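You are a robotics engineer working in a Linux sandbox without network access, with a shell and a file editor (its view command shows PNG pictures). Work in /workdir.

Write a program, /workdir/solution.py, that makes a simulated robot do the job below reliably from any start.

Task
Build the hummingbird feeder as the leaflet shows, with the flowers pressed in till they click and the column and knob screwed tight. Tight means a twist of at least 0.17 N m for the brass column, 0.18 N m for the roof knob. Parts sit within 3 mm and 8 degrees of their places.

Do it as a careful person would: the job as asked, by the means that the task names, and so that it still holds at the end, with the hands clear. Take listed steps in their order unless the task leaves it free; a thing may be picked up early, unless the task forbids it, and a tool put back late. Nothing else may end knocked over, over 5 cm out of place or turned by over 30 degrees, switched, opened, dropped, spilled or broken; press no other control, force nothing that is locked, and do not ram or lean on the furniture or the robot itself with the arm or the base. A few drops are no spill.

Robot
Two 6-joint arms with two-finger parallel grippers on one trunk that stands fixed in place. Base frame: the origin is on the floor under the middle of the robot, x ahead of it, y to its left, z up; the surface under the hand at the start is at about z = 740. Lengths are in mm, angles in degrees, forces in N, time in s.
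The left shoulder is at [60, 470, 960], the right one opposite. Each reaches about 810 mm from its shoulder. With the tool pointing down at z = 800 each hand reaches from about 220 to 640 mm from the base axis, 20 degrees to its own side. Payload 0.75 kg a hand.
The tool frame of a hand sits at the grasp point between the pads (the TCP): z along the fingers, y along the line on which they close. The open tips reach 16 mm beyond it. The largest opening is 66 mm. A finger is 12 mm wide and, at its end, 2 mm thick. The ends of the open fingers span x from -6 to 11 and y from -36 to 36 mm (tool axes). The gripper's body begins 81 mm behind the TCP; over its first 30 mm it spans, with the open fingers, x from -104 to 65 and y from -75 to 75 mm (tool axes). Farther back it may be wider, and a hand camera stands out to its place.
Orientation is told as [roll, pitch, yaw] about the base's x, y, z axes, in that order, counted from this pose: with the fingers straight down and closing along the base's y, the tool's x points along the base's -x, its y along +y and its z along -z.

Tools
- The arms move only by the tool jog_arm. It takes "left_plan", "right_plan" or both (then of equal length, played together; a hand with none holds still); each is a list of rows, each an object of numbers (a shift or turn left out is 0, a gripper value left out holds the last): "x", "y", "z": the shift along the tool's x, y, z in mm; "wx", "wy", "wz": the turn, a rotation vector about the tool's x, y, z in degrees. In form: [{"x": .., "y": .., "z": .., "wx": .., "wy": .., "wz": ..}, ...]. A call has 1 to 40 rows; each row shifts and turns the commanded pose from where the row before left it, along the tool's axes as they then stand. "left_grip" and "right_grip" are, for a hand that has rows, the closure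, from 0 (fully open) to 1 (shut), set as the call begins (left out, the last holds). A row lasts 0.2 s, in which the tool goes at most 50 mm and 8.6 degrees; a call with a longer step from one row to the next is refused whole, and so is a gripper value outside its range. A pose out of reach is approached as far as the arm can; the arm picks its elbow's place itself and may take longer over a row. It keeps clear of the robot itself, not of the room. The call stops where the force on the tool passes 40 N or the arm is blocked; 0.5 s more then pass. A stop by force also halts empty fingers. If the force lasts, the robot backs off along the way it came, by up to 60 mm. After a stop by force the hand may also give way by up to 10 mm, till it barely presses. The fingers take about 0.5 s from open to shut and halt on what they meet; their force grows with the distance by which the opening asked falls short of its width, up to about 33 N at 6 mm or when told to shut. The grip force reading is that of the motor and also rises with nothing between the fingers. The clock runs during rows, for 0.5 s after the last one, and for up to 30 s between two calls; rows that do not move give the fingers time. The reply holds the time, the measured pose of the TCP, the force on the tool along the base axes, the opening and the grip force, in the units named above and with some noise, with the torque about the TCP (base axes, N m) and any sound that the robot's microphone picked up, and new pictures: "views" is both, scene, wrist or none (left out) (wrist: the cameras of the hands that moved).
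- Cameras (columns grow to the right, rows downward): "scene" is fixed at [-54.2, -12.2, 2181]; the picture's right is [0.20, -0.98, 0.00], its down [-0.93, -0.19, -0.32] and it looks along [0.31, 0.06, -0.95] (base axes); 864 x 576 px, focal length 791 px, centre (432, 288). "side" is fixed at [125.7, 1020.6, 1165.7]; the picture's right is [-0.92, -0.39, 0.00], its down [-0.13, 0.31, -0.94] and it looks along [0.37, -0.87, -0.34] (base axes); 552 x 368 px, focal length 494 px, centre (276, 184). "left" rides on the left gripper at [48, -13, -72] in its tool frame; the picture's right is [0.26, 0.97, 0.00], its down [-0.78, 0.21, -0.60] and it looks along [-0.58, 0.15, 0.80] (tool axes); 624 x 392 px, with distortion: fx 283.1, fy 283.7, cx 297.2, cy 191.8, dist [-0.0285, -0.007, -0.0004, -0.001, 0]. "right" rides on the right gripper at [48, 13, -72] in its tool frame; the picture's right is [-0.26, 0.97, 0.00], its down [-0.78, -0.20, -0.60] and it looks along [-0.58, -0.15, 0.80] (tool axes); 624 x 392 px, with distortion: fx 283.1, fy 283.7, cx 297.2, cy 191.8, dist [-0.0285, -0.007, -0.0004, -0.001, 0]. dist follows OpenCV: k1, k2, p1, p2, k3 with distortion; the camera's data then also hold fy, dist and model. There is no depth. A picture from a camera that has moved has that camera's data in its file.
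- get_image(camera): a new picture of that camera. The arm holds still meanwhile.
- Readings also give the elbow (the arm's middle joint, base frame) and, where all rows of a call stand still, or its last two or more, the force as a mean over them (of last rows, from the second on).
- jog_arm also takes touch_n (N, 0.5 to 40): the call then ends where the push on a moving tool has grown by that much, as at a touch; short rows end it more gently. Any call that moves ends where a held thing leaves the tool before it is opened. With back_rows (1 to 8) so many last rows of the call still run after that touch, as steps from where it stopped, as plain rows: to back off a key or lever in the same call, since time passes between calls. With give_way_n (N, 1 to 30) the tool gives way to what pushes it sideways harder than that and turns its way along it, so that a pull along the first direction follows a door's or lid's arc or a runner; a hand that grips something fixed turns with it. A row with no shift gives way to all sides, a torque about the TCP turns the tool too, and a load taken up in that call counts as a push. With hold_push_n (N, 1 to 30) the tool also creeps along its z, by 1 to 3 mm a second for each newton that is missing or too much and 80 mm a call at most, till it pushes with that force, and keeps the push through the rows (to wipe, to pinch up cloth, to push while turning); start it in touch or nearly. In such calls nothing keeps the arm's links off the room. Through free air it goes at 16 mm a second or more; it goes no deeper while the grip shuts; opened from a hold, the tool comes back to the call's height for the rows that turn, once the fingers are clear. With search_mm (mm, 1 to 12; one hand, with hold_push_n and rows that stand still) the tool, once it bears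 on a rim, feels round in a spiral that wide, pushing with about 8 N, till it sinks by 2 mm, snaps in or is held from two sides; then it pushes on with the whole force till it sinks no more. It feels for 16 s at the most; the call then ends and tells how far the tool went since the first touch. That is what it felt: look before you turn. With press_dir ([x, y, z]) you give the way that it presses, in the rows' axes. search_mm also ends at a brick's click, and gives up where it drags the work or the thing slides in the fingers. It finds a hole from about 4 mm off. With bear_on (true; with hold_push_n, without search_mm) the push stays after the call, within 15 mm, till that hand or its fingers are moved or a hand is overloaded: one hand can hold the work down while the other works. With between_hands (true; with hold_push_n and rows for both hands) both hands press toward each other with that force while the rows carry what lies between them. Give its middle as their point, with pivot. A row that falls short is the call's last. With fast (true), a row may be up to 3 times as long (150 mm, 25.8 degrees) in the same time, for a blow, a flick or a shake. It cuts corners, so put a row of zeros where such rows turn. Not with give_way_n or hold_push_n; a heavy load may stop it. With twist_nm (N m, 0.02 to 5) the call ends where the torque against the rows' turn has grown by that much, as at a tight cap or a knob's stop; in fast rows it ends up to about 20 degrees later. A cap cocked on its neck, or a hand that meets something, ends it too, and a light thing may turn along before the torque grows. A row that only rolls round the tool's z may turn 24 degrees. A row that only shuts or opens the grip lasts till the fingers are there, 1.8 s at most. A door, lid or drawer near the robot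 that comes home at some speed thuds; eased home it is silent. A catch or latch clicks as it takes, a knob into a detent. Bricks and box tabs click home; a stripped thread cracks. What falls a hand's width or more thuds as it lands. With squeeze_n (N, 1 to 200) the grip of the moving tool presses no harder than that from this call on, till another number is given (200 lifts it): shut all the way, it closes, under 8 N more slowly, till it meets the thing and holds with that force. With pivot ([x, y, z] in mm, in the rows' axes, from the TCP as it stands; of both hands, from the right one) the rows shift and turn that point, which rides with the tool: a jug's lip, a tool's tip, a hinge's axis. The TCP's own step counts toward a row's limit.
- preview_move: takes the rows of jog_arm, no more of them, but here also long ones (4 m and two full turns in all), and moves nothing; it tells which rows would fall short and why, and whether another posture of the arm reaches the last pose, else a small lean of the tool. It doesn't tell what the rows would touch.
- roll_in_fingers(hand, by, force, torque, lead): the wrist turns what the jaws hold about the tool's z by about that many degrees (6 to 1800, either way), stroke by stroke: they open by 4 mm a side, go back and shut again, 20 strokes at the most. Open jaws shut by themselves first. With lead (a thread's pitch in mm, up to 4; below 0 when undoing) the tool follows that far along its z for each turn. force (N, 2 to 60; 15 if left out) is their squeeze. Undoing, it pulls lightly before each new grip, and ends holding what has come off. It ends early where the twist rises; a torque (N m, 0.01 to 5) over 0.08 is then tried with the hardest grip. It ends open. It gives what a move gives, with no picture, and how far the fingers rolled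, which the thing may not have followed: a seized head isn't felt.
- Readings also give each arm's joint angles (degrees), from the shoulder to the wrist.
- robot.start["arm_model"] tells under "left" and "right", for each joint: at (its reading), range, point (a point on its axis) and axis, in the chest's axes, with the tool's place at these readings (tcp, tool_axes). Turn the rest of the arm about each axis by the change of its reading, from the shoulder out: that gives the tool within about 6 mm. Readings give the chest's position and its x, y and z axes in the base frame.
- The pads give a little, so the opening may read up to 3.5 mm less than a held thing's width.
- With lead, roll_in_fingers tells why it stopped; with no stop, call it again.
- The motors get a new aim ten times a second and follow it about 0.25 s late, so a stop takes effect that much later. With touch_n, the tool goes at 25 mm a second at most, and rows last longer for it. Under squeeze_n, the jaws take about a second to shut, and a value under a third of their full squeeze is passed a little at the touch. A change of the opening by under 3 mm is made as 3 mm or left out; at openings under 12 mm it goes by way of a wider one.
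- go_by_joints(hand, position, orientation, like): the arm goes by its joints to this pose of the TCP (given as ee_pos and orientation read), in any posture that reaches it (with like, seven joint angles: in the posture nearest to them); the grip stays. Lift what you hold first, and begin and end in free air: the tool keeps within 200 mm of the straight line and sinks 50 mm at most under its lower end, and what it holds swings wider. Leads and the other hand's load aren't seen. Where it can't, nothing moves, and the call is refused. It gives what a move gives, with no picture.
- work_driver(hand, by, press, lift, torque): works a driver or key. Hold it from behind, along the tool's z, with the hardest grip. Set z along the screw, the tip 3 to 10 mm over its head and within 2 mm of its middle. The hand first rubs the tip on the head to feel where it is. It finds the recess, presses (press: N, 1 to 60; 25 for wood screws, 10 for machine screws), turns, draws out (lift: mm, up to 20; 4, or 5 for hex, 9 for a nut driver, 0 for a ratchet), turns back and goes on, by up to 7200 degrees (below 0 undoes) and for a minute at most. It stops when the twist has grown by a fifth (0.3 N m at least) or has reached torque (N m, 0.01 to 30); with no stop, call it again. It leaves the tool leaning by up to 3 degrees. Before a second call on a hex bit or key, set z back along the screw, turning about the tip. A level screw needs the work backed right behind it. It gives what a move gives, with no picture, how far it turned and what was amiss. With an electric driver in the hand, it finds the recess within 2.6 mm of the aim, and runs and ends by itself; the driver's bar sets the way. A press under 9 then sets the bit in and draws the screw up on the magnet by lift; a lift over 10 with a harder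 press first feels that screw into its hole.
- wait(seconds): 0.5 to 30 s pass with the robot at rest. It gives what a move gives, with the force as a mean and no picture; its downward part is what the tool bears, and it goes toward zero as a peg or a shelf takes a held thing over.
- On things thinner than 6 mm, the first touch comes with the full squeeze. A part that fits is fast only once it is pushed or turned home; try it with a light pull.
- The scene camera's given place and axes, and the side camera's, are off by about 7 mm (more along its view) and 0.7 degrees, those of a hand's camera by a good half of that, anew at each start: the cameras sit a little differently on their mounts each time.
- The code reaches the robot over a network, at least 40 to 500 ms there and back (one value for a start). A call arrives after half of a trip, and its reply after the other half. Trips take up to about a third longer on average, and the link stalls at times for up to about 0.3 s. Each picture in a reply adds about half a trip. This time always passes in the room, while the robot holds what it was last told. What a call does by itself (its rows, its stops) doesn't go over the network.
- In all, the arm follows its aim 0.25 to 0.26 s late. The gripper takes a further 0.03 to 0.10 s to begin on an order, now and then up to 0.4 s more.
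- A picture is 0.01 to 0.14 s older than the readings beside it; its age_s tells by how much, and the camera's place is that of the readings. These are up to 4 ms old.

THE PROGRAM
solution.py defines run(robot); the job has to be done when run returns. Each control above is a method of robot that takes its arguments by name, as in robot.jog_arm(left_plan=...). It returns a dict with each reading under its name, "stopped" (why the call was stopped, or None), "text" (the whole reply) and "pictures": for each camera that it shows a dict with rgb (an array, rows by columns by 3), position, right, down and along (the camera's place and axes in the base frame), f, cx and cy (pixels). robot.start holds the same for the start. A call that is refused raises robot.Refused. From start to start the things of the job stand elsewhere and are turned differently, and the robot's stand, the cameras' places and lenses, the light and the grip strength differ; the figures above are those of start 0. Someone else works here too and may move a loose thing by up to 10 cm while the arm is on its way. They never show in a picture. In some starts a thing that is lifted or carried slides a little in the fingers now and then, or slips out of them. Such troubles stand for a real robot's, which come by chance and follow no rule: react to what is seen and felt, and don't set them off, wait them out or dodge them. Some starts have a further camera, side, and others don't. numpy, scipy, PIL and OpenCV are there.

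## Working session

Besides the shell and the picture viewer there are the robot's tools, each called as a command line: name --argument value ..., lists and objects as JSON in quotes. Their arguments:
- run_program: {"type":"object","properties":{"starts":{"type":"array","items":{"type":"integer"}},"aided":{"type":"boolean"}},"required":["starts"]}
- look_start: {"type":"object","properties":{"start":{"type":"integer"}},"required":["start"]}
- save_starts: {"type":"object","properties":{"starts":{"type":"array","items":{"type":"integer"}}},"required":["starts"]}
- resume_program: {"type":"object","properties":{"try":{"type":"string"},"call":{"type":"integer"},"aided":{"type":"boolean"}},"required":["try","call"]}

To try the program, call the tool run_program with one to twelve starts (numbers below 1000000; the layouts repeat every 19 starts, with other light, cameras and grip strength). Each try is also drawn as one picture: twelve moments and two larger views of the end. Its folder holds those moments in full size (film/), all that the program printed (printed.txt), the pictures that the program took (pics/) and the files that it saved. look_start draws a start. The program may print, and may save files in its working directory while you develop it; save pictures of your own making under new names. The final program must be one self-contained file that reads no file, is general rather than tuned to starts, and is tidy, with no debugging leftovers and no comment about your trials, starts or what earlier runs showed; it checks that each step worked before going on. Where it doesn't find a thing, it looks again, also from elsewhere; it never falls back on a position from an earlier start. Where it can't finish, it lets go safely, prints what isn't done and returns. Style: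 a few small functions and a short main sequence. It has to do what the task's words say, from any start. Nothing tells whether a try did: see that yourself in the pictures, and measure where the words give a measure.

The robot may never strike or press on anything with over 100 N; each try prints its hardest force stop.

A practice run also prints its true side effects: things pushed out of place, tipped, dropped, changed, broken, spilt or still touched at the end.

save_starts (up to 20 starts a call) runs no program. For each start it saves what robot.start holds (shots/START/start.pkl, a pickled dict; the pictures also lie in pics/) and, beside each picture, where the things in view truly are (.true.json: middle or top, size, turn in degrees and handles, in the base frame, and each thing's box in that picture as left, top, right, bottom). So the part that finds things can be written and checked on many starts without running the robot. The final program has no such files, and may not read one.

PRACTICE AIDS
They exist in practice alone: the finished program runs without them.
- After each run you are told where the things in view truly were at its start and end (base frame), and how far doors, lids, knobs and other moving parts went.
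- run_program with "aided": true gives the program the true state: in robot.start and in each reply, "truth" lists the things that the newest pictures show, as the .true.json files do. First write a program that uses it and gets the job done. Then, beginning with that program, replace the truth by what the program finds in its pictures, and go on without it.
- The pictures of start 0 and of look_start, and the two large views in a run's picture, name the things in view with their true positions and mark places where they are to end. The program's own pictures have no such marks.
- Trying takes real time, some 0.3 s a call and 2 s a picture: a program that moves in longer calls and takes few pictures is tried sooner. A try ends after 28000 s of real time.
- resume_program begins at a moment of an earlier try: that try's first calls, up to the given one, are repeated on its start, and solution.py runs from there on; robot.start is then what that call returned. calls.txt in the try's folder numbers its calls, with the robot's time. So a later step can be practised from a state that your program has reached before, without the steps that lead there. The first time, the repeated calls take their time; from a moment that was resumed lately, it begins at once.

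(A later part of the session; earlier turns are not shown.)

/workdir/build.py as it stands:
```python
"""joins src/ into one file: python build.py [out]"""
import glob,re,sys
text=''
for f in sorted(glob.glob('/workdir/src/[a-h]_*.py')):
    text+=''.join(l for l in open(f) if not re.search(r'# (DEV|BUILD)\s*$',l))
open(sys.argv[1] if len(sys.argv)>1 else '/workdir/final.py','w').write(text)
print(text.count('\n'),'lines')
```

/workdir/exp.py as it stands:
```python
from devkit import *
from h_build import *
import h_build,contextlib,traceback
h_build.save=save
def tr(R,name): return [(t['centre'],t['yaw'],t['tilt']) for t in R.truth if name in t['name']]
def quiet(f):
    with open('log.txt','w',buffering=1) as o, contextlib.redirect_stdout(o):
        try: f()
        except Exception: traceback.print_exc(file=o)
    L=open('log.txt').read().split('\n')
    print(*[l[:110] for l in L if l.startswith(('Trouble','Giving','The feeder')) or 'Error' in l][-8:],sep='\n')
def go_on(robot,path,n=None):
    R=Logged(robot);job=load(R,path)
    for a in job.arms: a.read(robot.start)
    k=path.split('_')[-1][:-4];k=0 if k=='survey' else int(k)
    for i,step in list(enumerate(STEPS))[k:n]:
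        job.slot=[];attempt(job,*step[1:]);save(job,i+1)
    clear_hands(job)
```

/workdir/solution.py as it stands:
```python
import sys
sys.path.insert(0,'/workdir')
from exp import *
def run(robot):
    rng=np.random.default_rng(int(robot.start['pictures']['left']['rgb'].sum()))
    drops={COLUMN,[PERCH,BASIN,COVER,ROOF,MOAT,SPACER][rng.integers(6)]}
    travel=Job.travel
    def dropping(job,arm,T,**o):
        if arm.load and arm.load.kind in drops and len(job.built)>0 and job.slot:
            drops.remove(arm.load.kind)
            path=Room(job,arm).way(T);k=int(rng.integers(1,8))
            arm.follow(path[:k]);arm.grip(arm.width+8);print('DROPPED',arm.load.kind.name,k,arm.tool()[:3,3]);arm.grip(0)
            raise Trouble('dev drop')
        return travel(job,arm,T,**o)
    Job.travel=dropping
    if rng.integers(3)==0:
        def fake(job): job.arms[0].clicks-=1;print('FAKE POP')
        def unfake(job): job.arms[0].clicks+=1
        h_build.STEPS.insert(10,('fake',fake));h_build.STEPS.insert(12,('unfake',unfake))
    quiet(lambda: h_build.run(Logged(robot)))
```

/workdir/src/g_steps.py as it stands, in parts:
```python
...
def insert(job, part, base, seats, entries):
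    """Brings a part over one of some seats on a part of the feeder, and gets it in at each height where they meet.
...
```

```bash
cd /workdir; cat src/g_steps.py
```

```text
from f_job import *  # BUILD


# ---------------------------------------------------------------- handling parts

def nearest(poses, T):
    """The pose that is turned most like T."""
    return min(poses, key=lambda other: norm((other - T)[:3, :3]))


def look_closely(job, arm, part):
    view, kind = arm.look(), part.kind
    if part in job.built:
        return job.track([view])
    score, T = refit(kind, part.pose, pose(part.middle()), view, (0, 1), [4, 4, .7, .5, .5, 5])
    print('  seen', twist(inv(part.pose) @ T), round(score, 2), round(colour_match(kind, T, [view]), 2))  # DEV
    if not convincing(score, .45, kind, T, [view]):
        raise Trouble(f'the {kind.name} is not where it was')
    part.pose = T


def reach_for(job, arm, part, T):
    """Looks at a part from close by, and brings the open fingers round it, at about the pose T; gives that pose as corrected."""
    job.busy, facet = part, max(facets(part.kind, part.pose), key=lambda F: F[:3, 1] @ T[:3, 1])
    back = next((back for back in (65, 50, 40) if strain(arm, T @ lift(-back)) < np.inf), 30)
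    job.park(arm.other)
    job.failed.append(T)
    job.travel(arm, T @ lift(-back), opening=OPEN)
    look_closely(job, arm, part)
    T = nearest(facets(part.kind, part.pose), facet) @ inv(facet) @ T
    roomy = part.kind.small and not part.handle and Room(job, arm, but=part).gap(apply(T, fingers(part.width + 20))) > 8
    arm.move(T @ lift(-12 - back / 2), opening=part.width + (20 if roomy else 9))
    for back, across, height in ((25, 1.5, 4), (14, 1.5, 4), (0, .8, 1.5)):
        arm.move(T @ lift(-back), step=6)
        if norm(arm.settle(T @ lift(-back), across, height)) > 6:
            raise Trouble(f'something keeps the fingers from the {part.kind.name}')
    return T


def take_hold(job, arm, part, T):
    """Grips a part; gives its pose in the tool's frame, as it was meant to be."""
    T = reach_for(job, arm, part, T)
    if part.kind.small:
        arm.grip(0, squeeze=5)
        print('  touched', arm.width, arm.reply[arm.side + '_finger_force'])  # DEV
    arm.grip(0)
    print('  gripped', arm.width, arm.miss(T)[:3], arm.reply[arm.side + '_finger_force'])  # DEV
    hold = inv(T) @ part.pose
    arm.load, arm.hold = part, untwist(twist(inv(arm.tool()) @ T) * [1, 0, 1, 0, 1, 0]) @ hold
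    check_width(arm)
    job.failed.pop()
    return hold


def check_width(arm):
    if not -5.5 < arm.width - arm.load.width < 3.5:
        raise Trouble(f'the {arm.load.kind.name} is not in the fingers')


def check_hold(arm, least=.28):
    """Looks at how the load sits in the fingers; gives that view."""
    check_width(arm)
    view, pad = arm.look(), arm.tool() @ PAD
    score, T = refit(arm.load.kind, arm.tool() @ arm.hold, pad, view, (0, 2), [2, .6, 2, .5, 3, .5], tips=range(-32, 33, 8))
    print('  hold', twist(inv(pad) @ T @ inv(arm.hold) @ PAD), round(score, 2), arm.width)  # DEV
    if score < least:
        raise Trouble(f'the {arm.load.kind.name} has shifted in the fingers')
    arm.hold = inv(arm.tool()) @ T
    return view


def withdraw(arm):
    T = arm.tool() @ lift(-min(45, arm.reach_left(arm.tool()) * 1.8))
    arm.move(T, step=15)
    arm.settle(T, 12, 14, tries=2)
    arm.grip(OPEN)


def release(arm):
    """Opens the fingers a little, and draws them back."""
    if arm.load:
        arm.load.pose, arm.load = arm.tool() @ arm.hold, None
    arm.grip(arm.width + 11)
    withdraw(arm)


def peck(arm, T, depth):
    """Sets the load down lightly at T; gives the height at which it came to rest. If it didn't sink this deep, it is raised again."""
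    arm.settle(lift(4) @ T, .6, tries=4)
    hover = arm.aim
    arm.move(lift(-2) @ T, step=2)
    heights = [arm.miss(T)[2]]
    log = [arm.miss(T)[:3].round(1)]  # DEV
    while heights[-1] > -depth and arm.force()[2] < 14 and (len(heights) < (4 if arm.force()[2] > 3 else 7) or heights[-2] - heights[-1] > .7):
        arm.press(2.5)
        heights.append(arm.miss(T)[2])
        log.append(arm.miss(T)[:3].round(1))  # DEV
    print('   peck', *log, arm.force())  # DEV
    check_width(arm)
    if heights[-1] > -depth:
        arm.steer(hover + arm.yielding(4 * UP))
    return heights[-1]


def feel_in(arm, seat, entry, pitch):
    """Pecks in a spiral at the height of an entry over the tool's last pose; tells whether the load went in."""
    T, depth, rise = lift(entry) @ seat, min(6.5, entry - 2), 0
    arm.move(lift(6) @ T, step=4)
    for k in range(10):
        height = peck(arm, pose(pitch * k ** .5 * spin('z', 137.5 * k)[:3, 0] + rise * UP) @ T, depth)
        rise += max(0, height)
        if height <= -depth or rise > 8:
            break
    return height <= -depth


def set_down(job, arm, goal):
    """Puts the load on the table."""
    part = arm.load
    job.travel(arm, lift(35) @ goal @ inv(arm.hold))
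    check_hold(arm, least=0)
    T = goal @ inv(arm.hold)
    arm.settle(lift(8) @ T, 1.2, 3)
    for height in (2, -1, -4):
        arm.move(lift(height) @ T, step=2)
        if arm.miss(T)[2] > height + 2:
            break
    print('  set down', arm.miss(T), arm.force())  # DEV
    release(arm)
    part.pose = lift(goal[2, 3] - part.pose[2, 3]) @ part.pose


def put_aside(job, arm):
    """Puts the load down on a free place, or back where it was."""
    kind, room = arm.load.kind, Room(job, arm)
    places = [T for tilt in {0, kind.lying} for T in free_places(job, arm.load, tilt, 20 if tilt else 360)]
    goals = [arm.load.pose] + [goal for T in places for goal in turned(T, 12)]
    set_down(job, arm, min(goals, key=lambda goal: room.hardship(goal @ inv(arm.hold), arm.width + 10, 35)))


def pick_up(job, part, goals, above):
    """Lifts a part; gives the arm, where to bring it, and whether that is one of the goals."""
    arm, T, end, final = plan(job, part, goals, above)
    goal = end @ take_hold(job, arm, part, T)
    arm.move(lift(45) @ arm.tool())
    check_width(arm)
    return arm, goal, final


def pull_free(job, part):
    """Slides the lying column by its stud away from anything that leaves no room for a finger."""
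    room, failures = Room(job, job.arms[0], but=part), sum(norm(T[:3, 3] - part.middle()) < 35 for T in job.failed)
    if room.gap(apply(part.pose, [part.grip * UP])) > 25 + 4 * failures:
        return
    shifts = [shift for shift in ring(30, 0, 12) if shift[0] > min(0, job.edge + 15 - part.middle()[0])]
    shift = max(shifts, key=lambda shift: sum(room.gap(part.points() + share * shift) for share in (.3, .6, 1))
                + 2 * min(0, leeway(job, COLUMN, (part.middle() + shift)[:2], job.foot.pose[None, :2, 3])[0]))
    print('  pull free', room.gap(apply(part.pose, [part.grip * UP])), shift)  # DEV
    with part.held_at(73, 7):
        arm, T, _, _ = plan(job, part, facets(COLUMN, part.pose), 10)
        take_hold(job, arm, part, T)
        T = pose(shift) @ arm.tool()
        arm.move(T, step=3)
        arm.settle(T, 3, 3, tries=3)
        release(arm)


def fetch(job, part, goals, above):
    """Takes a part so that it can be brought to one of the goals; gives the arm and that goal."""
    if part.kind is COLUMN and lean(part.pose) > 45:
        pull_free(job, part)
    for _ in range(5):
        upturned = part.upturned
        arm, goal, final = pick_up(job, part, sum(rests(job, part, [100]), []) if upturned else goals, 35 if upturned else above)
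        if final and not upturned:
            return arm, goal
        set_down(job, arm, goal)
        if upturned:
            job.find(part)
    raise Trouble(f'the {part.kind.name} does not come to hand')


def insert(job, part, base, seats, entries):
    """Brings a part over one of some seats on a part of the feeder, and gets it in at each height where they meet.

    Gives the arm and the seat.
    """
    if job.engaged(part.pose):
        arm, T, _, _ = plan(job, part, [part.pose], 10)
        take_hold(job, arm, part, T)
        return arm, nearest(seats, inv(base.pose) @ part.pose)
    arm, goal = fetch(job, part, [lift(8) @ base.pose @ seat for seat in seats], entries[-1] + 28)
    seat = nearest(seats, inv(base.pose) @ goal)
    job.slot = [inv(job.foot.pose) @ base.pose @ lift(height) @ seat for height in [*range(0, entries[-1] - 4, 5), entries[-1]]]
    job.travel(arm, lift(entries[-1] + 36) @ base.pose @ seat @ inv(arm.hold))
    for yaw, pitch in ((0, .55), (4, .7), (-4, .9)):
        views = [check_hold(arm)] + job.watch(arm.other, (base.pose @ seat)[:3, 3] + (entries[-1] + 10) * UP)
        job.shots = views  # DEV
        job.track(views)
        seat = nearest(seats, inv(base.pose) @ arm.tool() @ arm.hold) @ spin('z', yaw * (part.kind.sides == 4))
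        T = base.pose @ seat @ inv(arm.hold)
        arm.settle(lift(entries[-1] + 28) @ T, 1.2, 4)
        if all(feel_in(arm, T, entry, pitch) for entry in entries):
            return arm, seat
        arm.move(lift(entries[-1] + 36) @ T, step=5)
    raise Trouble(f'the {part.kind.name} does not go in')


def drag(arm, goal, bear=0):
    """Slides what the hand grips over the table, bearing so many newtons of it to keep it from tipping."""
    for _ in range(40):
        miss = -arm.miss(goal @ inv(arm.hold))
        print('   drag', miss.round(1), arm.force(), arm.width)  # DEV
        if norm(miss[:2]) < 4 and abs(miss[5]) < 3:
            break
        check_width(arm)
        share, rise = min(.8, 16 / norm(miss[:2]), 12 / abs(miss[5])), np.clip(1.2 * (arm.force()[2] + bear), -8, 8) * (bear > 0)
        arm.push([*miss[:2] * share, rise + min(0, miss[2] + 2) / 2 * (rise <= 0)], miss[5] * share * UP, step=4)
    arm.slack = np.zeros(6)
    arm.push(arm.tool()[:3, 3] - arm.tool(arm.aim)[:3, 3] + 5 * UP, step=5)


def slide_by_post(job):
    """Slides the foot, which is too heavy to carry, to its site, with a corner of the post ahead."""
    arm, T, end, _ = plan(job, job.foot, facets(FOOT, pose([*job.site, TABLE], 45 * UP)), 10, lambda tilts: abs(tilts - 30))
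    goal = end @ take_hold(job, arm, job.foot, T)
    start = arm.tool()
    for _ in range(12):
        if arm.force()[2] < -8 or arm.miss(start)[2] > 2:
            break
        arm.push(4 * UP)
    drag(arm, goal, bear=9.5)
    return arm


def wire_grasp(job, perch, shift):
    """The arm and the tool's pose for moving the feeder by its perch ring, as nearly in line with the shift as can be."""
    options = []
    for room in (Room(job, arm, but=perch) for arm in job.arms):
        for angle, tilt, roll in itertools.product((angle for angle in range(0, 360, 15) if angle % 90), (36, 42, 50), (-90, 90)):
            F = perch.pose @ spin('z', angle)
            T = F @ pose([-75.4, 0, 3]) @ spin('y', -tilt) @ DOWN @ spin('z', roll) @ inv(PAD)
            askew = wrap(bearing(F[:, 0]) - bearing(shift), 180) ** 2 / 10 + 20 * (F[:3, 0] @ shift > 0)
            options.append((room.hardship(T, 15, 0) + strain(room.arm, T @ lift(-50)) + strain(room.arm, pose(shift) @ T) + askew, room.arm, T))
    cost, arm, T = min(options, key=first)
    print('  wire grasp', arm.side, round(cost), 'tilt', round(180 - lean(T)), 'heading', round(bearing(T[:, 2])), 'shift', shift, round(bearing(shift)), arm.solve(T, USUAL).round())  # DEV
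    if cost > 400:
        raise Trouble('no way to grasp the perch ring')
    return arm, T


def slide_by_ring(job):
    """Slides the feeder some way toward its site, once the parts cover the post."""
    perch, shift = job.built[3], np.r_[job.site - job.foot.pose[:2, 3], 0]
    shift /= 1 + norm(shift) // 60
    arm, T = wire_grasp(job, perch, shift)
    with perch.held_at(3, 6):
        take_hold(job, arm, perch, T)
        drag(arm, pose(shift) @ perch.pose)
    return arm


def slide(job):
    """Slides the feeder toward its site, and sees where it has got to."""
    arm = slide_by_ring(job) if job.covered() else slide_by_post(job)
    job.line_up(arm.tool() @ arm.hold @ inv(arm.load.pose))
    arm.load = None
    release(arm)
    job.track([arm.look()] + job.look_at(arm.other, apply(job.foot.pose, 130 * UP), 120, [40]), reach=30)
```

```bash
cd /workdir; cat src/h_build.py; cat src/d_parts.py; cat dev.py; cat fn.sh
```

```text
from g_steps import *  # BUILD


# ---------------------------------------------------------------- the steps of the leaflet

PITCH = 1.25
TIGHT = .36  # N m as read, of which the wrist's friction takes a part


def look_round(job):
    for offset in (0, 20, -15):
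        views = job.survey(offset)
        if calibrate(job.arms, views) and job.take_stock(views):
            job.views = views  # DEV
            return
    raise Trouble('not all parts were found')


def place_foot(job):
    """Clears a site at which a hand can screw from straight above, and slides the foot there with all that is on it."""
    job.site = building_site(job)
    for part in job.beside():
        if not job.covered() and leeway(job, part.kind, part.middle()[:2], job.site[None]) < 0:
            goals = sum(rests(job, part, [part.kind.lying * (lean(part.pose) > 25)]), [])
            set_down(job, *fetch(job, part, goals, 35))
    for _ in range(5):
        if job.on_site():
            return
        slide(job)
    raise Trouble('the foot is not at its site')


def put_on(job, kind, level, entries=(STUD, POST)):
    """Lowers a part with a hole to its level, past the heights at which it meets a stud or the post."""
    part = job.next_part(kind)
    arm, seat = insert(job, part, job.foot, turned(lift(level), 4 * (kind.sides == 4)), [round(entry - level) for entry in entries])
    T = job.foot.pose @ seat @ inv(arm.hold)
    T, height = pose([*arm.miss(T)[:2], 0]) @ T, arm.miss(T)[2]
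    body = apply(inv(arm.hold), BODY)
    low = max(1, STUD + 6 - level - body[norm(body[:, :2], axis=1) < 20, 2].min(initial=999))
    for height in np.linspace(height, low, 2 + int(abs(height - low) / 25))[1:]:
        arm.move(lift(height) @ T, step=5)
    print('  lowered', round(low), arm.miss(T), arm.force())  # DEV
    release(arm)
    job.add(part, level, [arm.look(), arm.other.look()])


def press_in(job, port):
    """Presses a flower into a port of the cover until it clicks, or for the third time as hard as the arm can."""
    part, cover, clicks = job.next_part(FLOWER), job.built[-1], min(job.clicks(), len(job.flowers))
    arm, seat = insert(job, part, cover, turned(pose([*port, -7]), 0), [12])
    lead, slack = arm.aim - arm.q, arm.slack
    T = arm.tool()  # DEV
    try:
        for _ in range(14):
            if job.clicks() <= clicks:
                check_width(arm)
                arm.press(3.5)
                print('   press', arm.miss(T)[:3], arm.force())  # DEV
        arm.ease(lead, slack)
        print('   eased', arm.miss(T)[:3], arm.force())  # DEV
        release(arm)
    finally:
        arm.load, part.pose, part.presses = None, cover.pose @ seat, part.presses + 1
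        if job.clicks() > clicks or part.presses > 2:
            job.loose.remove(part)
            job.flowers[port] = seat
            cover.kind = COVER.with_flowers(job.flowers)
    if part in job.loose:
        raise Trouble('the flower does not click')


def press_again(job):
    """Presses the flowers once more, one by one, while one is heard to have popped out."""
    cover = job.built[-1]
    for port in PORTS:
        if job.clicks() < len(PORTS):
            part = Part(FLOWER, cover.pose @ job.flowers.pop(port))
            part.presses, cover.kind, job.slot = 2, COVER.with_flowers(job.flowers), [inv(job.foot.pose) @ part.pose] * 2
            job.loose.append(part)
            attempt(job, press_in, port)


def wound_back(arm, part):
    """The tool's pose on a part's axis from which the wrist has half a turn ahead of it."""
    grasps = [F @ part.grasp(0) @ pose([PAD[0, 3], 0, 0]) for F in facets(part.kind, part.pose)]
    return min(grasps, key=lambda T: abs(arm.solve(T, USUAL)[5] + 90))


def tighten(arm):
    """Turns on in small steps with the hardest grip; tells whether it is tight. The whole feeder may turn before TIGHT is read."""
    arm.grip(0)
    twists = [0, 0, 0]
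    while len(twists) < 36 and np.mean(twists[-3:]) < TIGHT:
        arm.roll(3)
        twists.append(arm.twist())
    print('   tighten', np.round(twists[3:], 2))  # DEV
    return len(twists) < 36 or np.mean(twists[-6:]) > .75 * TIGHT


def screw_down(job, level):
    """Screws the topmost part down to its level, half a turn at a time, and tightens it."""
    part, snug = job.built[-1], False
    arm = min(job.arms, key=lambda arm: norm(part.pose[:2, 3] - arm.shoulder[:2]))
    reach_for(job, arm, part, wound_back(arm, part))
    for _ in range(24):
        start, tight = arm.q[5], snug and tighten(arm)
        if not snug:
            arm.grip(0, squeeze=12)
            arm.roll(180, twist_nm=.12)
        print('   stroke', (arm.q[5] - start).round(), (arm.tool() @ lift(8))[:3, 3] - part.pose[:3, 3], arm.width, arm.twist().round(2))  # DEV
        snug = bool(arm.reply['stopped']) or arm.twist() > .15
        part.level = max(level, part.level - PITCH * (arm.q[5] - start) / 360)
        arm.grip(part.width + 11)
        if tight:
            withdraw(arm)
            part.level = level
            return job.check_top([arm.look()] + job.look_at(arm.other, part.middle(), 120, [45, 55]))
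        arm.roll(-90 - arm.q[5])
        job.track_turned([arm.look()])
        arm.settle(wound_back(arm, part), 1, 2, tries=4)
    raise Trouble(f'the {part.kind.name} does not get tight')


STEPS = [('foot', place_foot), ('ant moat', put_on, MOAT, 18), ('spacer', put_on, SPACER, 52), ('perch ring', put_on, PERCH, 86),
         ('basin', put_on, BASIN, 106), ('cover', put_on, COVER, 134), *[('flower', press_in, port) for port in PORTS],
         ('checking the flowers', press_again), ('column', put_on, COLUMN, 160, [STUD]), ('screwing the column', screw_down, 154),
         ('roof', put_on, ROOF, 192, [221]), ('knob', put_on, KNOB, 233, [238]), ('screwing the knob', screw_down, 226)]


# ---------------------------------------------------------------- the main sequence

def back_off(job):
    """Takes both hands out of the way, letting go of what is in the feeder."""
    for arm in job.arms:
        if arm.load and (arm.load in job.built or arm.width < arm.load.width - 6 or job.engaged(arm.tool() @ arm.hold)):
            arm.load = None
        if not arm.load and arm.tool()[2, 3] < TABLE + 270:
            (release if arm.squeezing() else withdraw)(arm)
        arm.move(lift(np.clip(TABLE + 290 - arm.tool()[2, 3], 0, 60)) @ arm.tool(), step=10, opening=None if arm.load else OPEN)


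def empty_hands(job):
    for arm in job.arms:
        if arm.load:
            job.park(arm.other)
            put_aside(job, arm)


def attempt(job, step, *details):
    """Does a step; after trouble, looks where things are now and tries again."""
    loose = len(job.loose)
    for tries in range(10):
        try:
            if tries:
                back_off(job)
                job.find_feeder()
                empty_hands(job)
                if job.busy in job.loose:
                    job.find(job.busy)
            if step is not place_foot and tries < 5 and job.badly_placed():
                place_foot(job)
            return step(job, *details)
        except MISHAPS as trouble:
            print('Trouble:', trouble)
            print('TROUBLE at call', job.robot.n, '' if isinstance(trouble, Trouble) else __import__('traceback').format_exc())  # DEV
            if len(job.loose) < loose:
                return attempt(job, back_off)
            if job.busy in job.loose and job.busy.searches > 2:
                raise
    raise Trouble('this step keeps going wrong')


def clear_hands(job):
    for _ in range(4):
        try:
            back_off(job)
            empty_hands(job)
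            for arm in job.arms:
                job.park(arm)
            return
        except MISHAPS as trouble:
            print('Trouble:', trouble)


def run(robot):
    job, steps = Job(robot), list(STEPS)
    try:
        look_round(job)
        save(job, 'survey')  # DEV
        while steps:
            job.slot = []
            attempt(job, *steps[0][1:])
            steps.pop(0)
            save(job, len(STEPS) - len(steps))  # DEV
        print('The feeder is built.' if job.clicks() >= len(PORTS) else 'Not done: a flower was not heard to click.')
    except MISHAPS as trouble:
        print(f'Giving up, as {trouble}. Not done:', ', '.join(step[0] for step in steps))
    clear_hands(job)
from c_arm import *  # BUILD


# ---------------------------------------------------------------- the parts

class Kind:
    """A sort of part: its shape (origin in the middle of the underside), symmetry, colour, the height and width at
    which it is gripped, the tilts at which it can lie, and the turns that bring a pair of its faces across y."""

    def __init__(self, name, solids, sides, colour, grip, width, tilts=(0,), faces=None):
        self.name, self.solids, self.sides, self.colour = name, solids, sides, np.array(colour, float)
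        self.grip, self.width, self.tilts = grip, width, tilts
        self.faces = faces or np.arange(0, 360, 360 / (sides or 24))
        self.lying = next((tilt for tilt in tilts if tilt), 0)
        self.skin, self.core = np.concatenate([solid.skin for solid in solids]), np.concatenate([solid.core for solid in solids])
        self.height, self.radius = self.skin[:, 2].max(), norm(self.skin[:, :2], axis=1).max()
        self.small = self.radius < 20
        self.sheens = (0, 25, 55) if colour[0] > 170 else (0,)  # the white that the bright, glossy parts may reflect

    def with_flowers(self, ports):
        solids = [solid for at in ports for solid in (Solid(8, 5, 8, 17, '', at=at), Solid(14, 17, 14, 20, '', at=at))]
        return Kind(self.name, self.solids + solids, self.sides, self.colour, self.grip, self.width)

    def resting(self, tilt, yaw):
        """A pose on the table, with the middle of the part over the origin."""
        T = spin('z', yaw) @ spin('y', tilt) @ lift(-self.height / 2)
        return lift(TABLE - apply(T, self.skin)[:, 2].min()) @ T


def hub(bottom, top):
    return Solid(13, bottom, 13, top, 'tw', 4, hole=Solid(6.6, -1, 6.6, top, 't', 4))


def cup(radius, bottom, top):
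    return Solid(radius, bottom, radius, top, 'bt', hole=Solid(radius - 3.2, 4.5, radius - 3.2, top, 't'))


def petal(at):
    solid = Solid(5.4, 24, 4.3, 26.6, 'bt', at=at)
    solid.fixed = solid.fixed[(solid.fixed[:, :2] - at) @ at > 0]
    return solid


PORTS = [(43, 0), (0, 43), (-43, 0), (0, -43)]
SPOKES = [Placed(Solid(2.5, 13, 2.5, 72, 'w', 4), lift(2.3) @ spin('z', angle) @ spin('y', 90)) for angle in (0, 90, 180, 270)]
POST, STUD = 152, 169.5
FOOT = Kind('foot', [Solid(59.6, 0, 59.6, 11.5, 'bt'), Solid(6, 11.5, 6, POST, 'tw', 4), Solid(3.6, POST, 3.6, STUD, 'tw')], 4, (58, 82, 29), 102, 12)
MOAT = Kind('ant moat', [Solid(35, 0, 35, 3.8, ''), cup(40, 3.8, 18), hub(4, 34)], 4, (14, 45, 58), 28, 26)
SPACER = Kind('spacer', [Solid(15, 0, 15, 34, hole=Solid(8.8, -1, 8.8, 34, 't'))], 0, (150, 110, 40), 26, 30, (0, 90))
PERCH = Kind('perch ring', [Solid(78.5, 2.5, 78.5, 3, 't', hole=Solid(72.3, -1, 72.3, 3, 't')), hub(0, 20), *SPOKES], 4, (40, 32, 14), 16, 26)
BASIN = Kind('basin', [cup(61.4, 0, 28), hub(4, 28)], 4, (152, 127, 80), 22, 26)
COVER = Kind('cover', [Solid(63, 0, 63, 5, 'bt'), hub(5, 20)] + [Solid(4.5, 2, 4.5, 5, 't', at=at) for at in PORTS], 4, (186, 44, 10), 16, 26)
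ROOF = Kind('roof', [Solid(67.7, 0, 67.7, 3, 'bt'), Solid(67.7, 3, 13, 21, ''), Solid(13, 21, 13, 34, hole=Solid(4.5, 0, 4.5, 34, 't'))], 0, (48, 132, 63), 31, 26)
FLOWER = Kind('flower', [Solid(3.6, 0, 3.6, 12, 'bw'), Solid(8, 12, 8, 24, 'bw'), *map(petal, ring(9, 0, 6)[:, :2]),
                         Solid(4, 26, 4, 27, 't', hole=Solid(1.5, 26, 1.5, 27, 't'))], 6, (225, 168, 42), 25, 27, (0, 65, 180), range(15, 360, 30))
COLUMN = Kind('column', [Solid(11, 0, 11, 56, sides=6), Solid(4, 0, 4, 9, 'b'), Solid(3.5, 56, 3.3, 83.3, 'tw')], 6, (180, 120, 8), 27, 23, (90, 0), range(30, 360, 60))
KNOB = Kind('knob', [Solid(8.8, 0, 8.8, 6, 'bw'), Solid(13.2, 6, 13.2, 17, sides=8), Solid(13.2, 17, 1.9, 30, 't', 8)], 8, (200, 46, 20), 14, 27, (0, 90, 139))
KINDS = [FOOT, MOAT, PERCH, BASIN, COVER, ROOF, SPACER, COLUMN, KNOB] + 4 * [FLOWER]


class Part:
    def __init__(self, kind, T):
        self.kind, self.pose = kind, T
        self.level = 0  # its height in the feeder
        self.presses = self.searches = 0  # how often it was pressed to make it click, and looked for in vain
        self.handle = None  # the height and width of a place to grip other than the usual one

    @contextlib.contextmanager
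    def held_at(self, *handle):
        self.handle = handle
        try:
            yield
        finally:
            self.handle = None

    @property
    def upturned(self):
        return self.kind is FLOWER and lean(self.pose) > 160

    @property
    def grip(self):
        return self.handle[0] if self.handle else 11 if self.upturned else self.kind.grip

    @property
    def width(self):
        return self.handle[1] if self.handle else 15 if self.upturned else self.kind.width

    def grasp(self, tilt):
        """A pose of the tool in the part's frame, with the fingers closing along y."""
        return lift(self.grip) @ spin('y', -tilt) @ DOWN @ inv(PAD)

    def points(self):
        return apply(self.pose, self.kind.skin)

    def middle(self):
        return apply(self.pose, UP * self.kind.height / 2)
import sys
sys.path.insert(0,'/workdir')
from exp import *
def run(robot):
    quiet(lambda: h_build.run(Logged(robot)))
c () 
{ 
    awk -v a=$2 -v b=$3 '$1>=a&&$1<=b' runs/$1/calls.log | sed 's/jog_arm//; s/right_//g; s/left_//g; s/| None//; s/None //g; s/, .squeeze_n.: 200//' | cut -c1-${4:-200}
}
q () 
{ 
    awk -v a=$2 -v b=$3 '$1>=a&&$1<=b{printf "%s %s q:",$1,$2; for(i=3;i<=8;i++) printf " %.0f",$i; printf "  aim:"; for(i=9;i<=14;i++) printf " %.0f",$i; print ""}' runs/$1/trace.txt
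}
qq () 
{ 
    awk -v a=$2 -v b=$3 '$1>=a&&$1<=b{printf "%s %s q:",$1,$2; for(i=3;i<=8;i++) printf " %.2f",$i; printf "  lead:"; for(i=9;i<=14;i++) printf " %.2f",$i-$(i-6); printf "  F"; for(i=15;i<=17;i++) printf " %.0f",$i; print ""}' runs/$1/trace.txt
}
```

```bash
cd /workdir; cp dev.py solution.py; python -c "
import sys; sys.path.insert(0,'/workdir')
from exp import *
print('ok')"; python build.py /tmp/chk_final.py; python -m pyflakes /tmp/chk_final.py 2>&1 | head; wc /tmp/chk_final.py
```

```text
ok
1895 lines
python3.13: No module named pyflakes
 1895 12389 93241 /tmp/chk_final.py
```

run_program --starts '[88,89,94,101,96,99,83,90]' --aided true

```text
start 88: the program ran to its end; ended at 1803 s after 959 calls; force stops 0; side effects: none; picture: runs/053_start88/film.png
truly, at the start (base frame, mm): feeder foot middle [508.0, 54.0, 824.0], turned -107.0 degrees; ant moat middle [354.0, 95.0, 757.0], turned 73.0 degrees; bamboo spacer middle [376.0, 310.0, 757.0], turned 172.0 degrees; perch ring middle [528.0, 377.0, 750.0], turned -90.0 degrees; nectar basin middle [530.0, 215.0, 754.0], turned -86.0 degrees; feeder cover middle [529.0, -110.0, 750.0], turned 176.0 degrees; feeder roof middle [540.0, -277.0, 757.0], turned -102.0 degrees; feeder flower middle [388.0, -80.0, 753.0], turned 110.0 degrees; feeder flower middle [347.0, -269.0, 753.0], turned -124.0 degrees; feeder flower middle [336.0, -195.0, 753.0], turned 16.0 degrees; feeder flower middle [354.0, -379.0, 753.0], turned 64.0 degrees; brass column middle [347.0, -9.0, 751.0], turned 16.0 degrees; roof knob middle [369.0, -139.0, 755.0], turned -136.0 degrees; shaft cap middle [435.0, -441.0, 758.0], turned -90.0 degrees
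truly, at the end (base frame, mm): feeder foot middle [379.0, 142.0, 824.0], turned -70.0 degrees; ant moat middle [379.0, 142.0, 775.0], turned -165.0 degrees; bamboo spacer middle [379.0, 142.0, 809.0], turned 130.0 degrees; perch ring middle [379.0, 141.0, 836.0], turned -165.0 degrees; nectar basin middle [379.0, 141.0, 860.0], turned -75.0 degrees; feeder cover middle [379.0, 141.0, 884.0], turned 107.0 degrees; feeder roof middle [379.0, 142.0, 949.0], turned 39.0 degrees; feeder flower middle [392.0, 100.0, 880.0], turned 65.0 degrees; feeder flower middle [367.0, 182.0, 880.0], turned -31.0 degrees; feeder flower middle [420.0, 154.0, 880.0], turned -60.0 degrees; feeder flower middle [338.0, 129.0, 880.0], turned 170.0 degrees; brass column middle [379.0, 142.0, 936.0], turned -20.0 degrees; roof knob middle [379.0, 142.0, 981.0], turned -178.0 degrees; shaft cap middle [435.0, -441.0, 758.0], turned -90.0 degrees; steel thumb nut middle [435.0, -511.0, 757.0], turned -90.0 degrees; little crank middle [500.0, -529.0, 781.0], turned -90.0 degrees
Trouble: the feeder is not where it was
Trouble: the right hand was stopped: stopped in row 2 (right hand): the held thing left the tool; the commande
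The feeder is built.

start 89: the program ran to its end; ended at 1647 s after 840 calls; force stops 0; side effects: none; picture: runs/053_start89/film.png
truly, at the start (base frame, mm): feeder foot middle [445.0, 67.0, 824.0], turned -92.0 degrees; ant moat middle [354.0, 249.0, 757.0], turned -116.0 degrees; bamboo spacer middle [308.0, 32.0, 757.0], turned -57.0 degrees; perch ring middle [452.0, 437.0, 750.0], turned 105.0 degrees; nectar basin middle [485.0, 218.0, 754.0], turned -91.0 degrees; feeder cover middle [484.0, -91.0, 750.0], turned -94.0 degrees; feeder roof middle [485.0, -274.0, 757.0], turned 91.0 degrees; feeder flower middle [374.0, -29.0, 753.0], turned 94.0 degrees; feeder flower middle [293.0, 120.0, 753.0], turned -70.0 degrees; feeder flower middle [278.0, -217.0, 753.0], turned -177.0 degrees; feeder flower middle [280.0, -134.0, 753.0], turned 53.0 degrees; brass column middle [328.0, -99.0, 751.0], turned -91.0 degrees; roof knob middle [316.0, -414.0, 755.0], turned -74.0 degrees; hummingbird feeder leaflet middle [679.0, 267.0, 873.0], turned -90.0 degrees; shaft cap middle [385.0, -441.0, 758.0], turned -90.0 degrees; crab trap leaflet middle [681.0, -157.0, 873.0], turned 90.0 degrees
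truly, at the end (base frame, mm): feeder foot middle [377.0, 117.0, 824.0], turned -142.0 degrees; ant moat middle [376.0, 117.0, 775.0], turned -141.0 degrees; bamboo spacer middle [376.0, 116.0, 809.0], turned -148.0 degrees; perch ring middle [376.0, 117.0, 836.0], turned 36.0 degrees; nectar basin middle [377.0, 117.0, 860.0], turned -55.0 degrees; feeder cover middle [377.0, 117.0, 884.0], turned -147.0 degrees; feeder roof middle [377.0, 117.0, 949.0], turned -149.0 degrees; feeder flower middle [400.0, 81.0, 880.0], turned 64.0 degrees; feeder flower middle [413.0, 140.0, 880.0], turned 89.0 degrees; feeder flower middle [341.0, 93.0, 880.0], turned 48.0 degrees; feeder flower middle [353.0, 153.0, 880.0], turned 81.0 degrees; brass column middle [377.0, 117.0, 936.0], turned -119.0 degrees; roof knob middle [377.0, 117.0, 981.0], turned -122.0 degrees; shaft cap middle [385.0, -441.0, 758.0], turned -90.0 degrees; steel thumb nut middle [385.0, -511.0, 757.0], turned -90.0 degrees; little crank middle [450.0, -529.0, 781.0], turned -90.0 degrees
The feeder is built.

start 94: the program ran to its end; ended at 1755 s after 892 calls; force stops 0; side effects: none; picture: runs/053_start94/film.png
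truly, at the start (base frame, mm): feeder foot middle [481.0, -4.0, 824.0], turned -95.0 degrees; ant moat middle [320.0, 222.0, 757.0], turned -49.0 degrees; bamboo spacer middle [336.0, 55.0, 757.0], turned 56.0 degrees; perch ring middle [469.0, 404.0, 750.0], turned -78.0 degrees; nectar basin middle [480.0, 200.0, 754.0], turned -64.0 degrees; feeder cover middle [503.0, -151.0, 750.0], turned -87.0 degrees; feeder roof middle [501.0, -339.0, 757.0], turned -89.0 degrees; feeder flower middle [320.0, -313.0, 753.0], turned -122.0 degrees; feeder flower middle [311.0, -387.0, 753.0], turned -71.0 degrees; feeder flower middle [291.0, -106.0, 753.0], turned -160.0 degrees; feeder flower middle [343.0, -51.0, 753.0], turned -35.0 degrees; brass column middle [276.0, -233.0, 751.0], turned -34.0 degrees; roof knob middle [284.0, -51.0, 755.0], turned -170.0 degrees; crab trap leaflet middle [681.0, -207.0, 873.0], turned 90.0 degrees; shaft cap middle [385.0, -491.0, 758.0], turned -90.0 degrees; hummingbird feeder leaflet middle [679.0, 217.0, 873.0], turned -90.0 degrees
truly, at the end (base frame, mm): feeder foot middle [365.0, 94.0, 824.0], turned -147.0 degrees; ant moat middle [365.0, 94.0, 775.0], turned -58.0 degrees; bamboo spacer middle [364.0, 94.0, 809.0], turned 175.0 degrees; perch ring middle [364.0, 94.0, 836.0], turned -151.0 degrees; nectar basin middle [365.0, 94.0, 860.0], turned -150.0 degrees; feeder cover middle [365.0, 94.0, 884.0], turned -147.0 degrees; feeder roof middle [365.0, 94.0, 949.0], turned 28.0 degrees; feeder flower middle [342.0, 130.0, 880.0], turned 32.0 degrees; feeder flower middle [329.0, 71.0, 880.0], turned 77.0 degrees; feeder flower middle [401.0, 117.0, 880.0], turned -91.0 degrees; feeder flower middle [388.0, 58.0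, 880.0], turned -56.0 degrees; brass column middle [365.0, 94.0, 936.0], turned -117.0 degrees; roof knob middle [365.0, 94.0, 981.0], turned 120.0 degrees; shaft cap middle [385.0, -491.0, 758.0], turned -90.0 degrees; steel thumb nut middle [385.0, -561.0, 757.0], turned -90.0 degrees; little crank middle [450.0, -579.0, 781.0], turned -90.0 degrees
Trouble: the spacer is not where it was
Trouble: the right hand did not get there
The feeder is built.

start 101: the program ran to its end; ended at 1756 s after 981 calls; force stops 0; side effects: none; picture: runs/053_start101/film.png
truly, at the start (base frame, mm): feeder foot middle [489.0, 13.0, 824.0], turned -95.0 degrees; ant moat middle [361.0, 149.0, 757.0], turned -160.0 degrees; bamboo spacer middle [305.0, 254.0, 757.0], turned 72.0 degrees; perch ring middle [473.0, 332.0, 750.0], turned -91.0 degrees; nectar basin middle [504.0, 161.0, 754.0], turned -92.0 degrees; feeder cover middle [495.0, -150.0, 750.0], turned -90.0 degrees; feeder roof middle [498.0, -317.0, 757.0], turned -90.0 degrees; feeder flower middle [301.0, -444.0, 753.0], turned -31.0 degrees; feeder flower middle [379.0, 19.0, 753.0], turned 26.0 degrees; feeder flower middle [297.0, 0.0, 753.0], turned 113.0 degrees; feeder flower middle [294.0, -104.0, 753.0], turned 156.0 degrees; brass column middle [388.0, -88.0, 751.0], turned -5.0 degrees; roof knob middle [301.0, -225.0, 755.0], turned -31.0 degrees; crab trap leaflet middle [681.0, -207.0, 873.0], turned 90.0 degrees; shaft cap middle [385.0, -491.0, 758.0], turned -90.0 degrees; hummingbird feeder leaflet middle [679.0, 217.0, 873.0], turned -90.0 degrees
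truly, at the end (base frame, mm): feeder foot middle [371.0, 75.0, 824.0], turned -155.0 degrees; ant moat middle [371.0, 75.0, 775.0], turned -156.0 degrees; bamboo spacer middle [371.0, 74.0, 809.0], turned -133.0 degrees; perch ring middle [371.0, 75.0, 836.0], turned -157.0 degrees; nectar basin middle [372.0, 75.0, 860.0], turned -69.0 degrees; feeder cover middle [372.0, 75.0, 884.0], turned -159.0 degrees; feeder roof middle [371.0, 75.0, 949.0], turned 4.0 degrees; feeder flower middle [331.0, 59.0, 880.0], turned -157.0 degrees; feeder flower middle [356.0, 115.0, 880.0], turned 156.0 degrees; feeder flower middle [387.0, 35.0, 880.0], turned -174.0 degrees; feeder flower middle [412.0, 90.0, 880.0], turned 53.0 degrees; brass column middle [371.0, 75.0, 936.0], turned 154.0 degrees; roof knob middle [371.0, 75.0, 981.0], turned 97.0 degrees; shaft cap middle [385.0, -491.0, 758.0], turned -90.0 degrees; steel thumb nut middle [385.0, -561.0, 757.0], turned -90.0 degrees; little crank middle [450.0, -579.0, 781.0], turned -90.0 degrees
Trouble: the flower is not where it was
Trouble: the flower is not in the fingers
The feeder is built.

start 96: the program ran to its end; ended at 1724 s after 994 calls; force stops 0; side effects: none; picture: runs/053_start96/film.png
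truly, at the start (base frame, mm): feeder foot middle [457.0, 11.0, 824.0], turned -98.0 degrees; ant moat middle [325.0, 238.0, 757.0], turned -18.0 degrees; bamboo spacer middle [305.0, -146.0, 757.0], turned 97.0 degrees; perch ring middle [478.0, 327.0, 750.0], turned -90.0 degrees; nectar basin middle [496.0, 157.0, 754.0], turned -90.0 degrees; feeder cover middle [483.0, -152.0, 750.0], turned -15.0 degrees; feeder roof middle [485.0, -337.0, 757.0], turned -90.0 degrees; feeder flower middle [331.0, 46.0, 753.0], turned -153.0 degrees; feeder flower middle [284.0, -349.0, 753.0], turned 155.0 degrees; feeder flower middle [301.0, -62.0, 753.0], turned -137.0 degrees; feeder flower middle [391.0, 131.0, 753.0], turned 153.0 degrees; brass column middle [297.0, -251.0, 751.0], turned -1.0 degrees; roof knob middle [354.0, -75.0, 755.0], turned -75.0 degrees; hummingbird feeder leaflet middle [679.0, 217.0, 873.0], turned -90.0 degrees; crab trap leaflet middle [681.0, -207.0, 873.0], turned 90.0 degrees; shaft cap middle [385.0, -491.0, 758.0], turned -90.0 degrees
truly, at the end (base frame, mm): feeder foot middle [363.0, 73.0, 824.0], turned -146.0 degrees; ant moat middle [362.0, 73.0, 775.0], turned -55.0 degrees; bamboo spacer middle [363.0, 72.0, 809.0], turned 101.0 degrees; perch ring middle [362.0, 73.0, 836.0], turned -147.0 degrees; nectar basin middle [362.0, 73.0, 860.0], turned -60.0 degrees; feeder cover middle [363.0, 73.0, 884.0], turned -63.0 degrees; feeder roof middle [363.0, 73.0, 949.0], turned 16.0 degrees; feeder flower middle [324.0, 53.0, 880.0], turned -105.0 degrees; feeder flower middle [382.0, 35.0, 880.0], turned 43.0 degrees; feeder flower middle [401.0, 93.0, 880.0], turned 147.0 degrees; feeder flower middle [343.0, 111.0, 880.0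], turned 118.0 degrees; brass column middle [363.0, 73.0, 936.0], turned -100.0 degrees; roof knob middle [363.0, 73.0, 981.0], turned 166.0 degrees; shaft cap middle [385.0, -491.0, 758.0], turned -90.0 degrees; steel thumb nut middle [385.0, -561.0, 757.0], turned -90.0 degrees; little crank middle [450.0, -579.0, 781.0], turned -90.0 degrees
Trouble: the left hand was stopped: stopped in row 1 (left hand): the held thing left the tool; the commanded 
The feeder is built.

start 99: the program ran to its end; ended at 1722 s after 919 calls; force stops 0; side effects: none; picture: runs/053_start99/film.png
truly, at the start (base frame, mm): feeder foot middle [537.0, 67.0, 824.0], turned -88.0 degrees; ant moat middle [361.0, 289.0, 757.0], turned 62.0 degrees; bamboo spacer middle [360.0, -4.0, 757.0], turned -100.0 degrees; perch ring middle [524.0, 436.0, 750.0], turned -10.0 degrees; nectar basin middle [529.0, 207.0, 754.0], turned -90.0 degrees; feeder cover middle [541.0, -89.0, 750.0], turned -99.0 degrees; feeder roof middle [543.0, -257.0, 757.0], turned -89.0 degrees; feeder flower middle [428.0, -327.0, 761.0], turned -151.0 degrees; feeder flower middle [339.0, -380.0, 753.0], turned 87.0 degrees; feeder flower middle [372.0, 136.0, 753.0], turned 28.0 degrees; feeder flower middle [338.0, -333.0, 753.0], turned 165.0 degrees; brass column middle [326.0, -164.0, 751.0], turned -168.0 degrees; roof knob middle [507.0, -360.0, 755.0], turned 12.0 degrees; shaft cap middle [435.0, -441.0, 758.0], turned -90.0 degrees; crab trap leaflet middle [731.0, -157.0, 873.0], turned 90.0 degrees; steel thumb nut middle [435.0, -511.0, 757.0], turned -90.0 degrees
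truly, at the end (base frame, mm): feeder foot middle [368.0, 108.0, 824.0], turned 130.0 degrees; ant moat middle [369.0, 108.0, 775.0], turned 39.0 degrees; bamboo spacer middle [368.0, 107.0, 809.0], turned -165.0 degrees; perch ring middle [368.0, 108.0, 836.0], turned -53.0 degrees; nectar basin middle [368.0, 108.0, 860.0], turned -144.0 degrees; feeder cover middle [368.0, 108.0, 884.0], turned -144.0 degrees; feeder roof middle [368.0, 108.0, 949.0], turned 19.0 degrees; feeder flower middle [343.0, 143.0, 880.0], turned 95.0 degrees; feeder flower middle [393.0, 73.0, 880.0], turned 5.0 degrees; feeder flower middle [403.0, 133.0, 880.0], turned 78.0 degrees; feeder flower middle [333.0, 83.0, 880.0], turned -38.0 degrees; brass column middle [368.0, 108.0, 936.0], turned 170.0 degrees; roof knob middle [368.0, 108.0, 981.0], turned 104.0 degrees; shaft cap middle [435.0, -441.0, 758.0], turned -90.0 degrees; steel thumb nut middle [435.0, -511.0, 757.0], turned -90.0 degrees; little crank middle [500.0, -529.0, 781.0], turned -90.0 degrees
The feeder is built.

start 83: the program ran to its end; ended at 1574 s after 877 calls; force stops 0; side effects: none; picture: runs/053_start83/film.png
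truly, at the start (base frame, mm): feeder foot middle [445.0, 58.0, 824.0], turned -97.0 degrees; ant moat middle [323.0, 246.0, 757.0], turned 138.0 degrees; bamboo spacer middle [294.0, 4.0, 757.0], turned 87.0 degrees; perch ring middle [481.0, 375.0, 750.0], turned -93.0 degrees; nectar basin middle [481.0, 212.0, 754.0], turned -88.0 degrees; feeder cover middle [474.0, -97.0, 750.0], turned -84.0 degrees; feeder roof middle [488.0, -267.0, 757.0], turned -90.0 degrees; feeder flower middle [412.0, -373.0, 753.0], turned -111.0 degrees; feeder flower middle [341.0, 130.0, 753.0], turned -51.0 degrees; feeder flower middle [293.0, -332.0, 753.0], turned 60.0 degrees; feeder flower middle [331.0, 57.0, 753.0], turned -155.0 degrees; brass column middle [312.0, -232.0, 752.0], turned 163.0 degrees; roof knob middle [492.0, -375.0, 755.0], turned 178.0 degrees; shaft cap middle [385.0, -441.0, 758.0], turned -90.0 degrees; crab trap leaflet middle [681.0, -157.0, 873.0], turned 90.0 degrees; steel thumb nut middle [385.0, -511.0, 757.0], turned -90.0 degrees
truly, at the end (base frame, mm): feeder foot middle [395.0, 81.0, 824.0], turned -141.0 degrees; ant moat middle [395.0, 81.0, 775.0], turned 128.0 degrees; bamboo spacer middle [395.0, 81.0, 809.0], turned -46.0 degrees; perch ring middle [395.0, 81.0, 836.0], turned -146.0 degrees; nectar basin middle [396.0, 81.0, 860.0], turned -54.0 degrees; feeder cover middle [395.0, 81.0, 884.0], turned -143.0 degrees; feeder roof middle [395.0, 81.0, 949.0], turned 18.0 degrees; feeder flower middle [361.0, 55.0, 880.0], turned -141.0 degrees; feeder flower middle [430.0, 107.0, 880.0], turned 94.0 degrees; feeder flower middle [369.0, 115.0, 880.0], turned -112.0 degrees; feeder flower middle [421.0, 47.0, 880.0], turned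 -9.0 degrees; brass column middle [395.0, 81.0, 936.0], turned 138.0 degrees; roof knob middle [395.0, 81.0, 981.0], turned 49.0 degrees; shaft cap middle [385.0, -441.0, 758.0], turned -90.0 degrees; steel thumb nut middle [385.0, -511.0, 757.0], turned -90.0 degrees; little crank middle [450.0, -529.0, 781.0], turned -90.0 degrees
Trouble: the column is not where it was
The feeder is built.

start 90: the program ran to its end; ended at 1665 s after 1000 calls; force stops 0; side effects: none; picture: runs/053_start90/film.png
truly, at the start (base frame, mm): feeder foot middle [463.0, 15.0, 824.0], turned -84.0 degrees; ant moat middle [301.0, 249.0, 757.0], turned -141.0 degrees; bamboo spacer middle [302.0, 86.0, 757.0], turned 85.0 degrees; perch ring middle [462.0, 322.0, 750.0], turned -97.0 degrees; nectar basin middle [500.0, 159.0, 754.0], turned -90.0 degrees; feeder cover middle [495.0, -159.0, 750.0], turned -100.0 degrees; feeder roof middle [488.0, -317.0, 757.0], turned -90.0 degrees; feeder flower middle [388.0, 133.0, 753.0], turned 148.0 degrees; feeder flower middle [308.0, -2.0, 753.0], turned -108.0 degrees; feeder flower middle [357.0, -40.0, 753.0], turned 173.0 degrees; feeder flower middle [301.0, -74.0, 753.0], turned -50.0 degrees; brass column middle [383.0, -437.0, 757.0], turned 90.0 degrees; roof knob middle [296.0, -382.0, 755.0], turned -106.0 degrees; shaft cap middle [385.0, -491.0, 758.0], turned -90.0 degrees; crab trap leaflet middle [681.0, -207.0, 873.0], turned 90.0 degrees; steel thumb nut middle [385.0, -561.0, 757.0], turned -90.0 degrees
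truly, at the end (base frame, mm): feeder foot middle [425.0, 99.0, 824.0], turned -151.0 degrees; ant moat middle [425.0, 99.0, 775.0], turned 32.0 degrees; bamboo spacer middle [424.0, 98.0, 809.0], turned 20.0 degrees; perch ring middle [425.0, 99.0, 836.0], turned -154.0 degrees; nectar basin middle [425.0, 99.0, 860.0], turned -66.0 degrees; feeder cover middle [425.0, 99.0, 884.0], turned -157.0 degrees; feeder roof middle [425.0, 99.0, 949.0], turned 27.0 degrees; feeder flower middle [441.0, 59.0, 880.0], turned 124.0 degrees; feeder flower middle [465.0, 116.0, 880.0], turned 6.0 degrees; feeder flower middle [408.0, 139.0, 880.0], turned -111.0 degrees; feeder flower middle [385.0, 82.0, 880.0], turned -137.0 degrees; brass column middle [425.0, 99.0, 936.0], turned 154.0 degrees; roof knob middle [425.0, 99.0, 981.0], turned -154.0 degrees; shaft cap middle [385.0, -491.0, 758.0], turned -90.0 degrees; steel thumb nut middle [385.0, -561.0, 757.0], turned -90.0 degrees; little crank middle [450.0, -579.0, 781.0], turned -90.0 degrees
The feeder is built.
```

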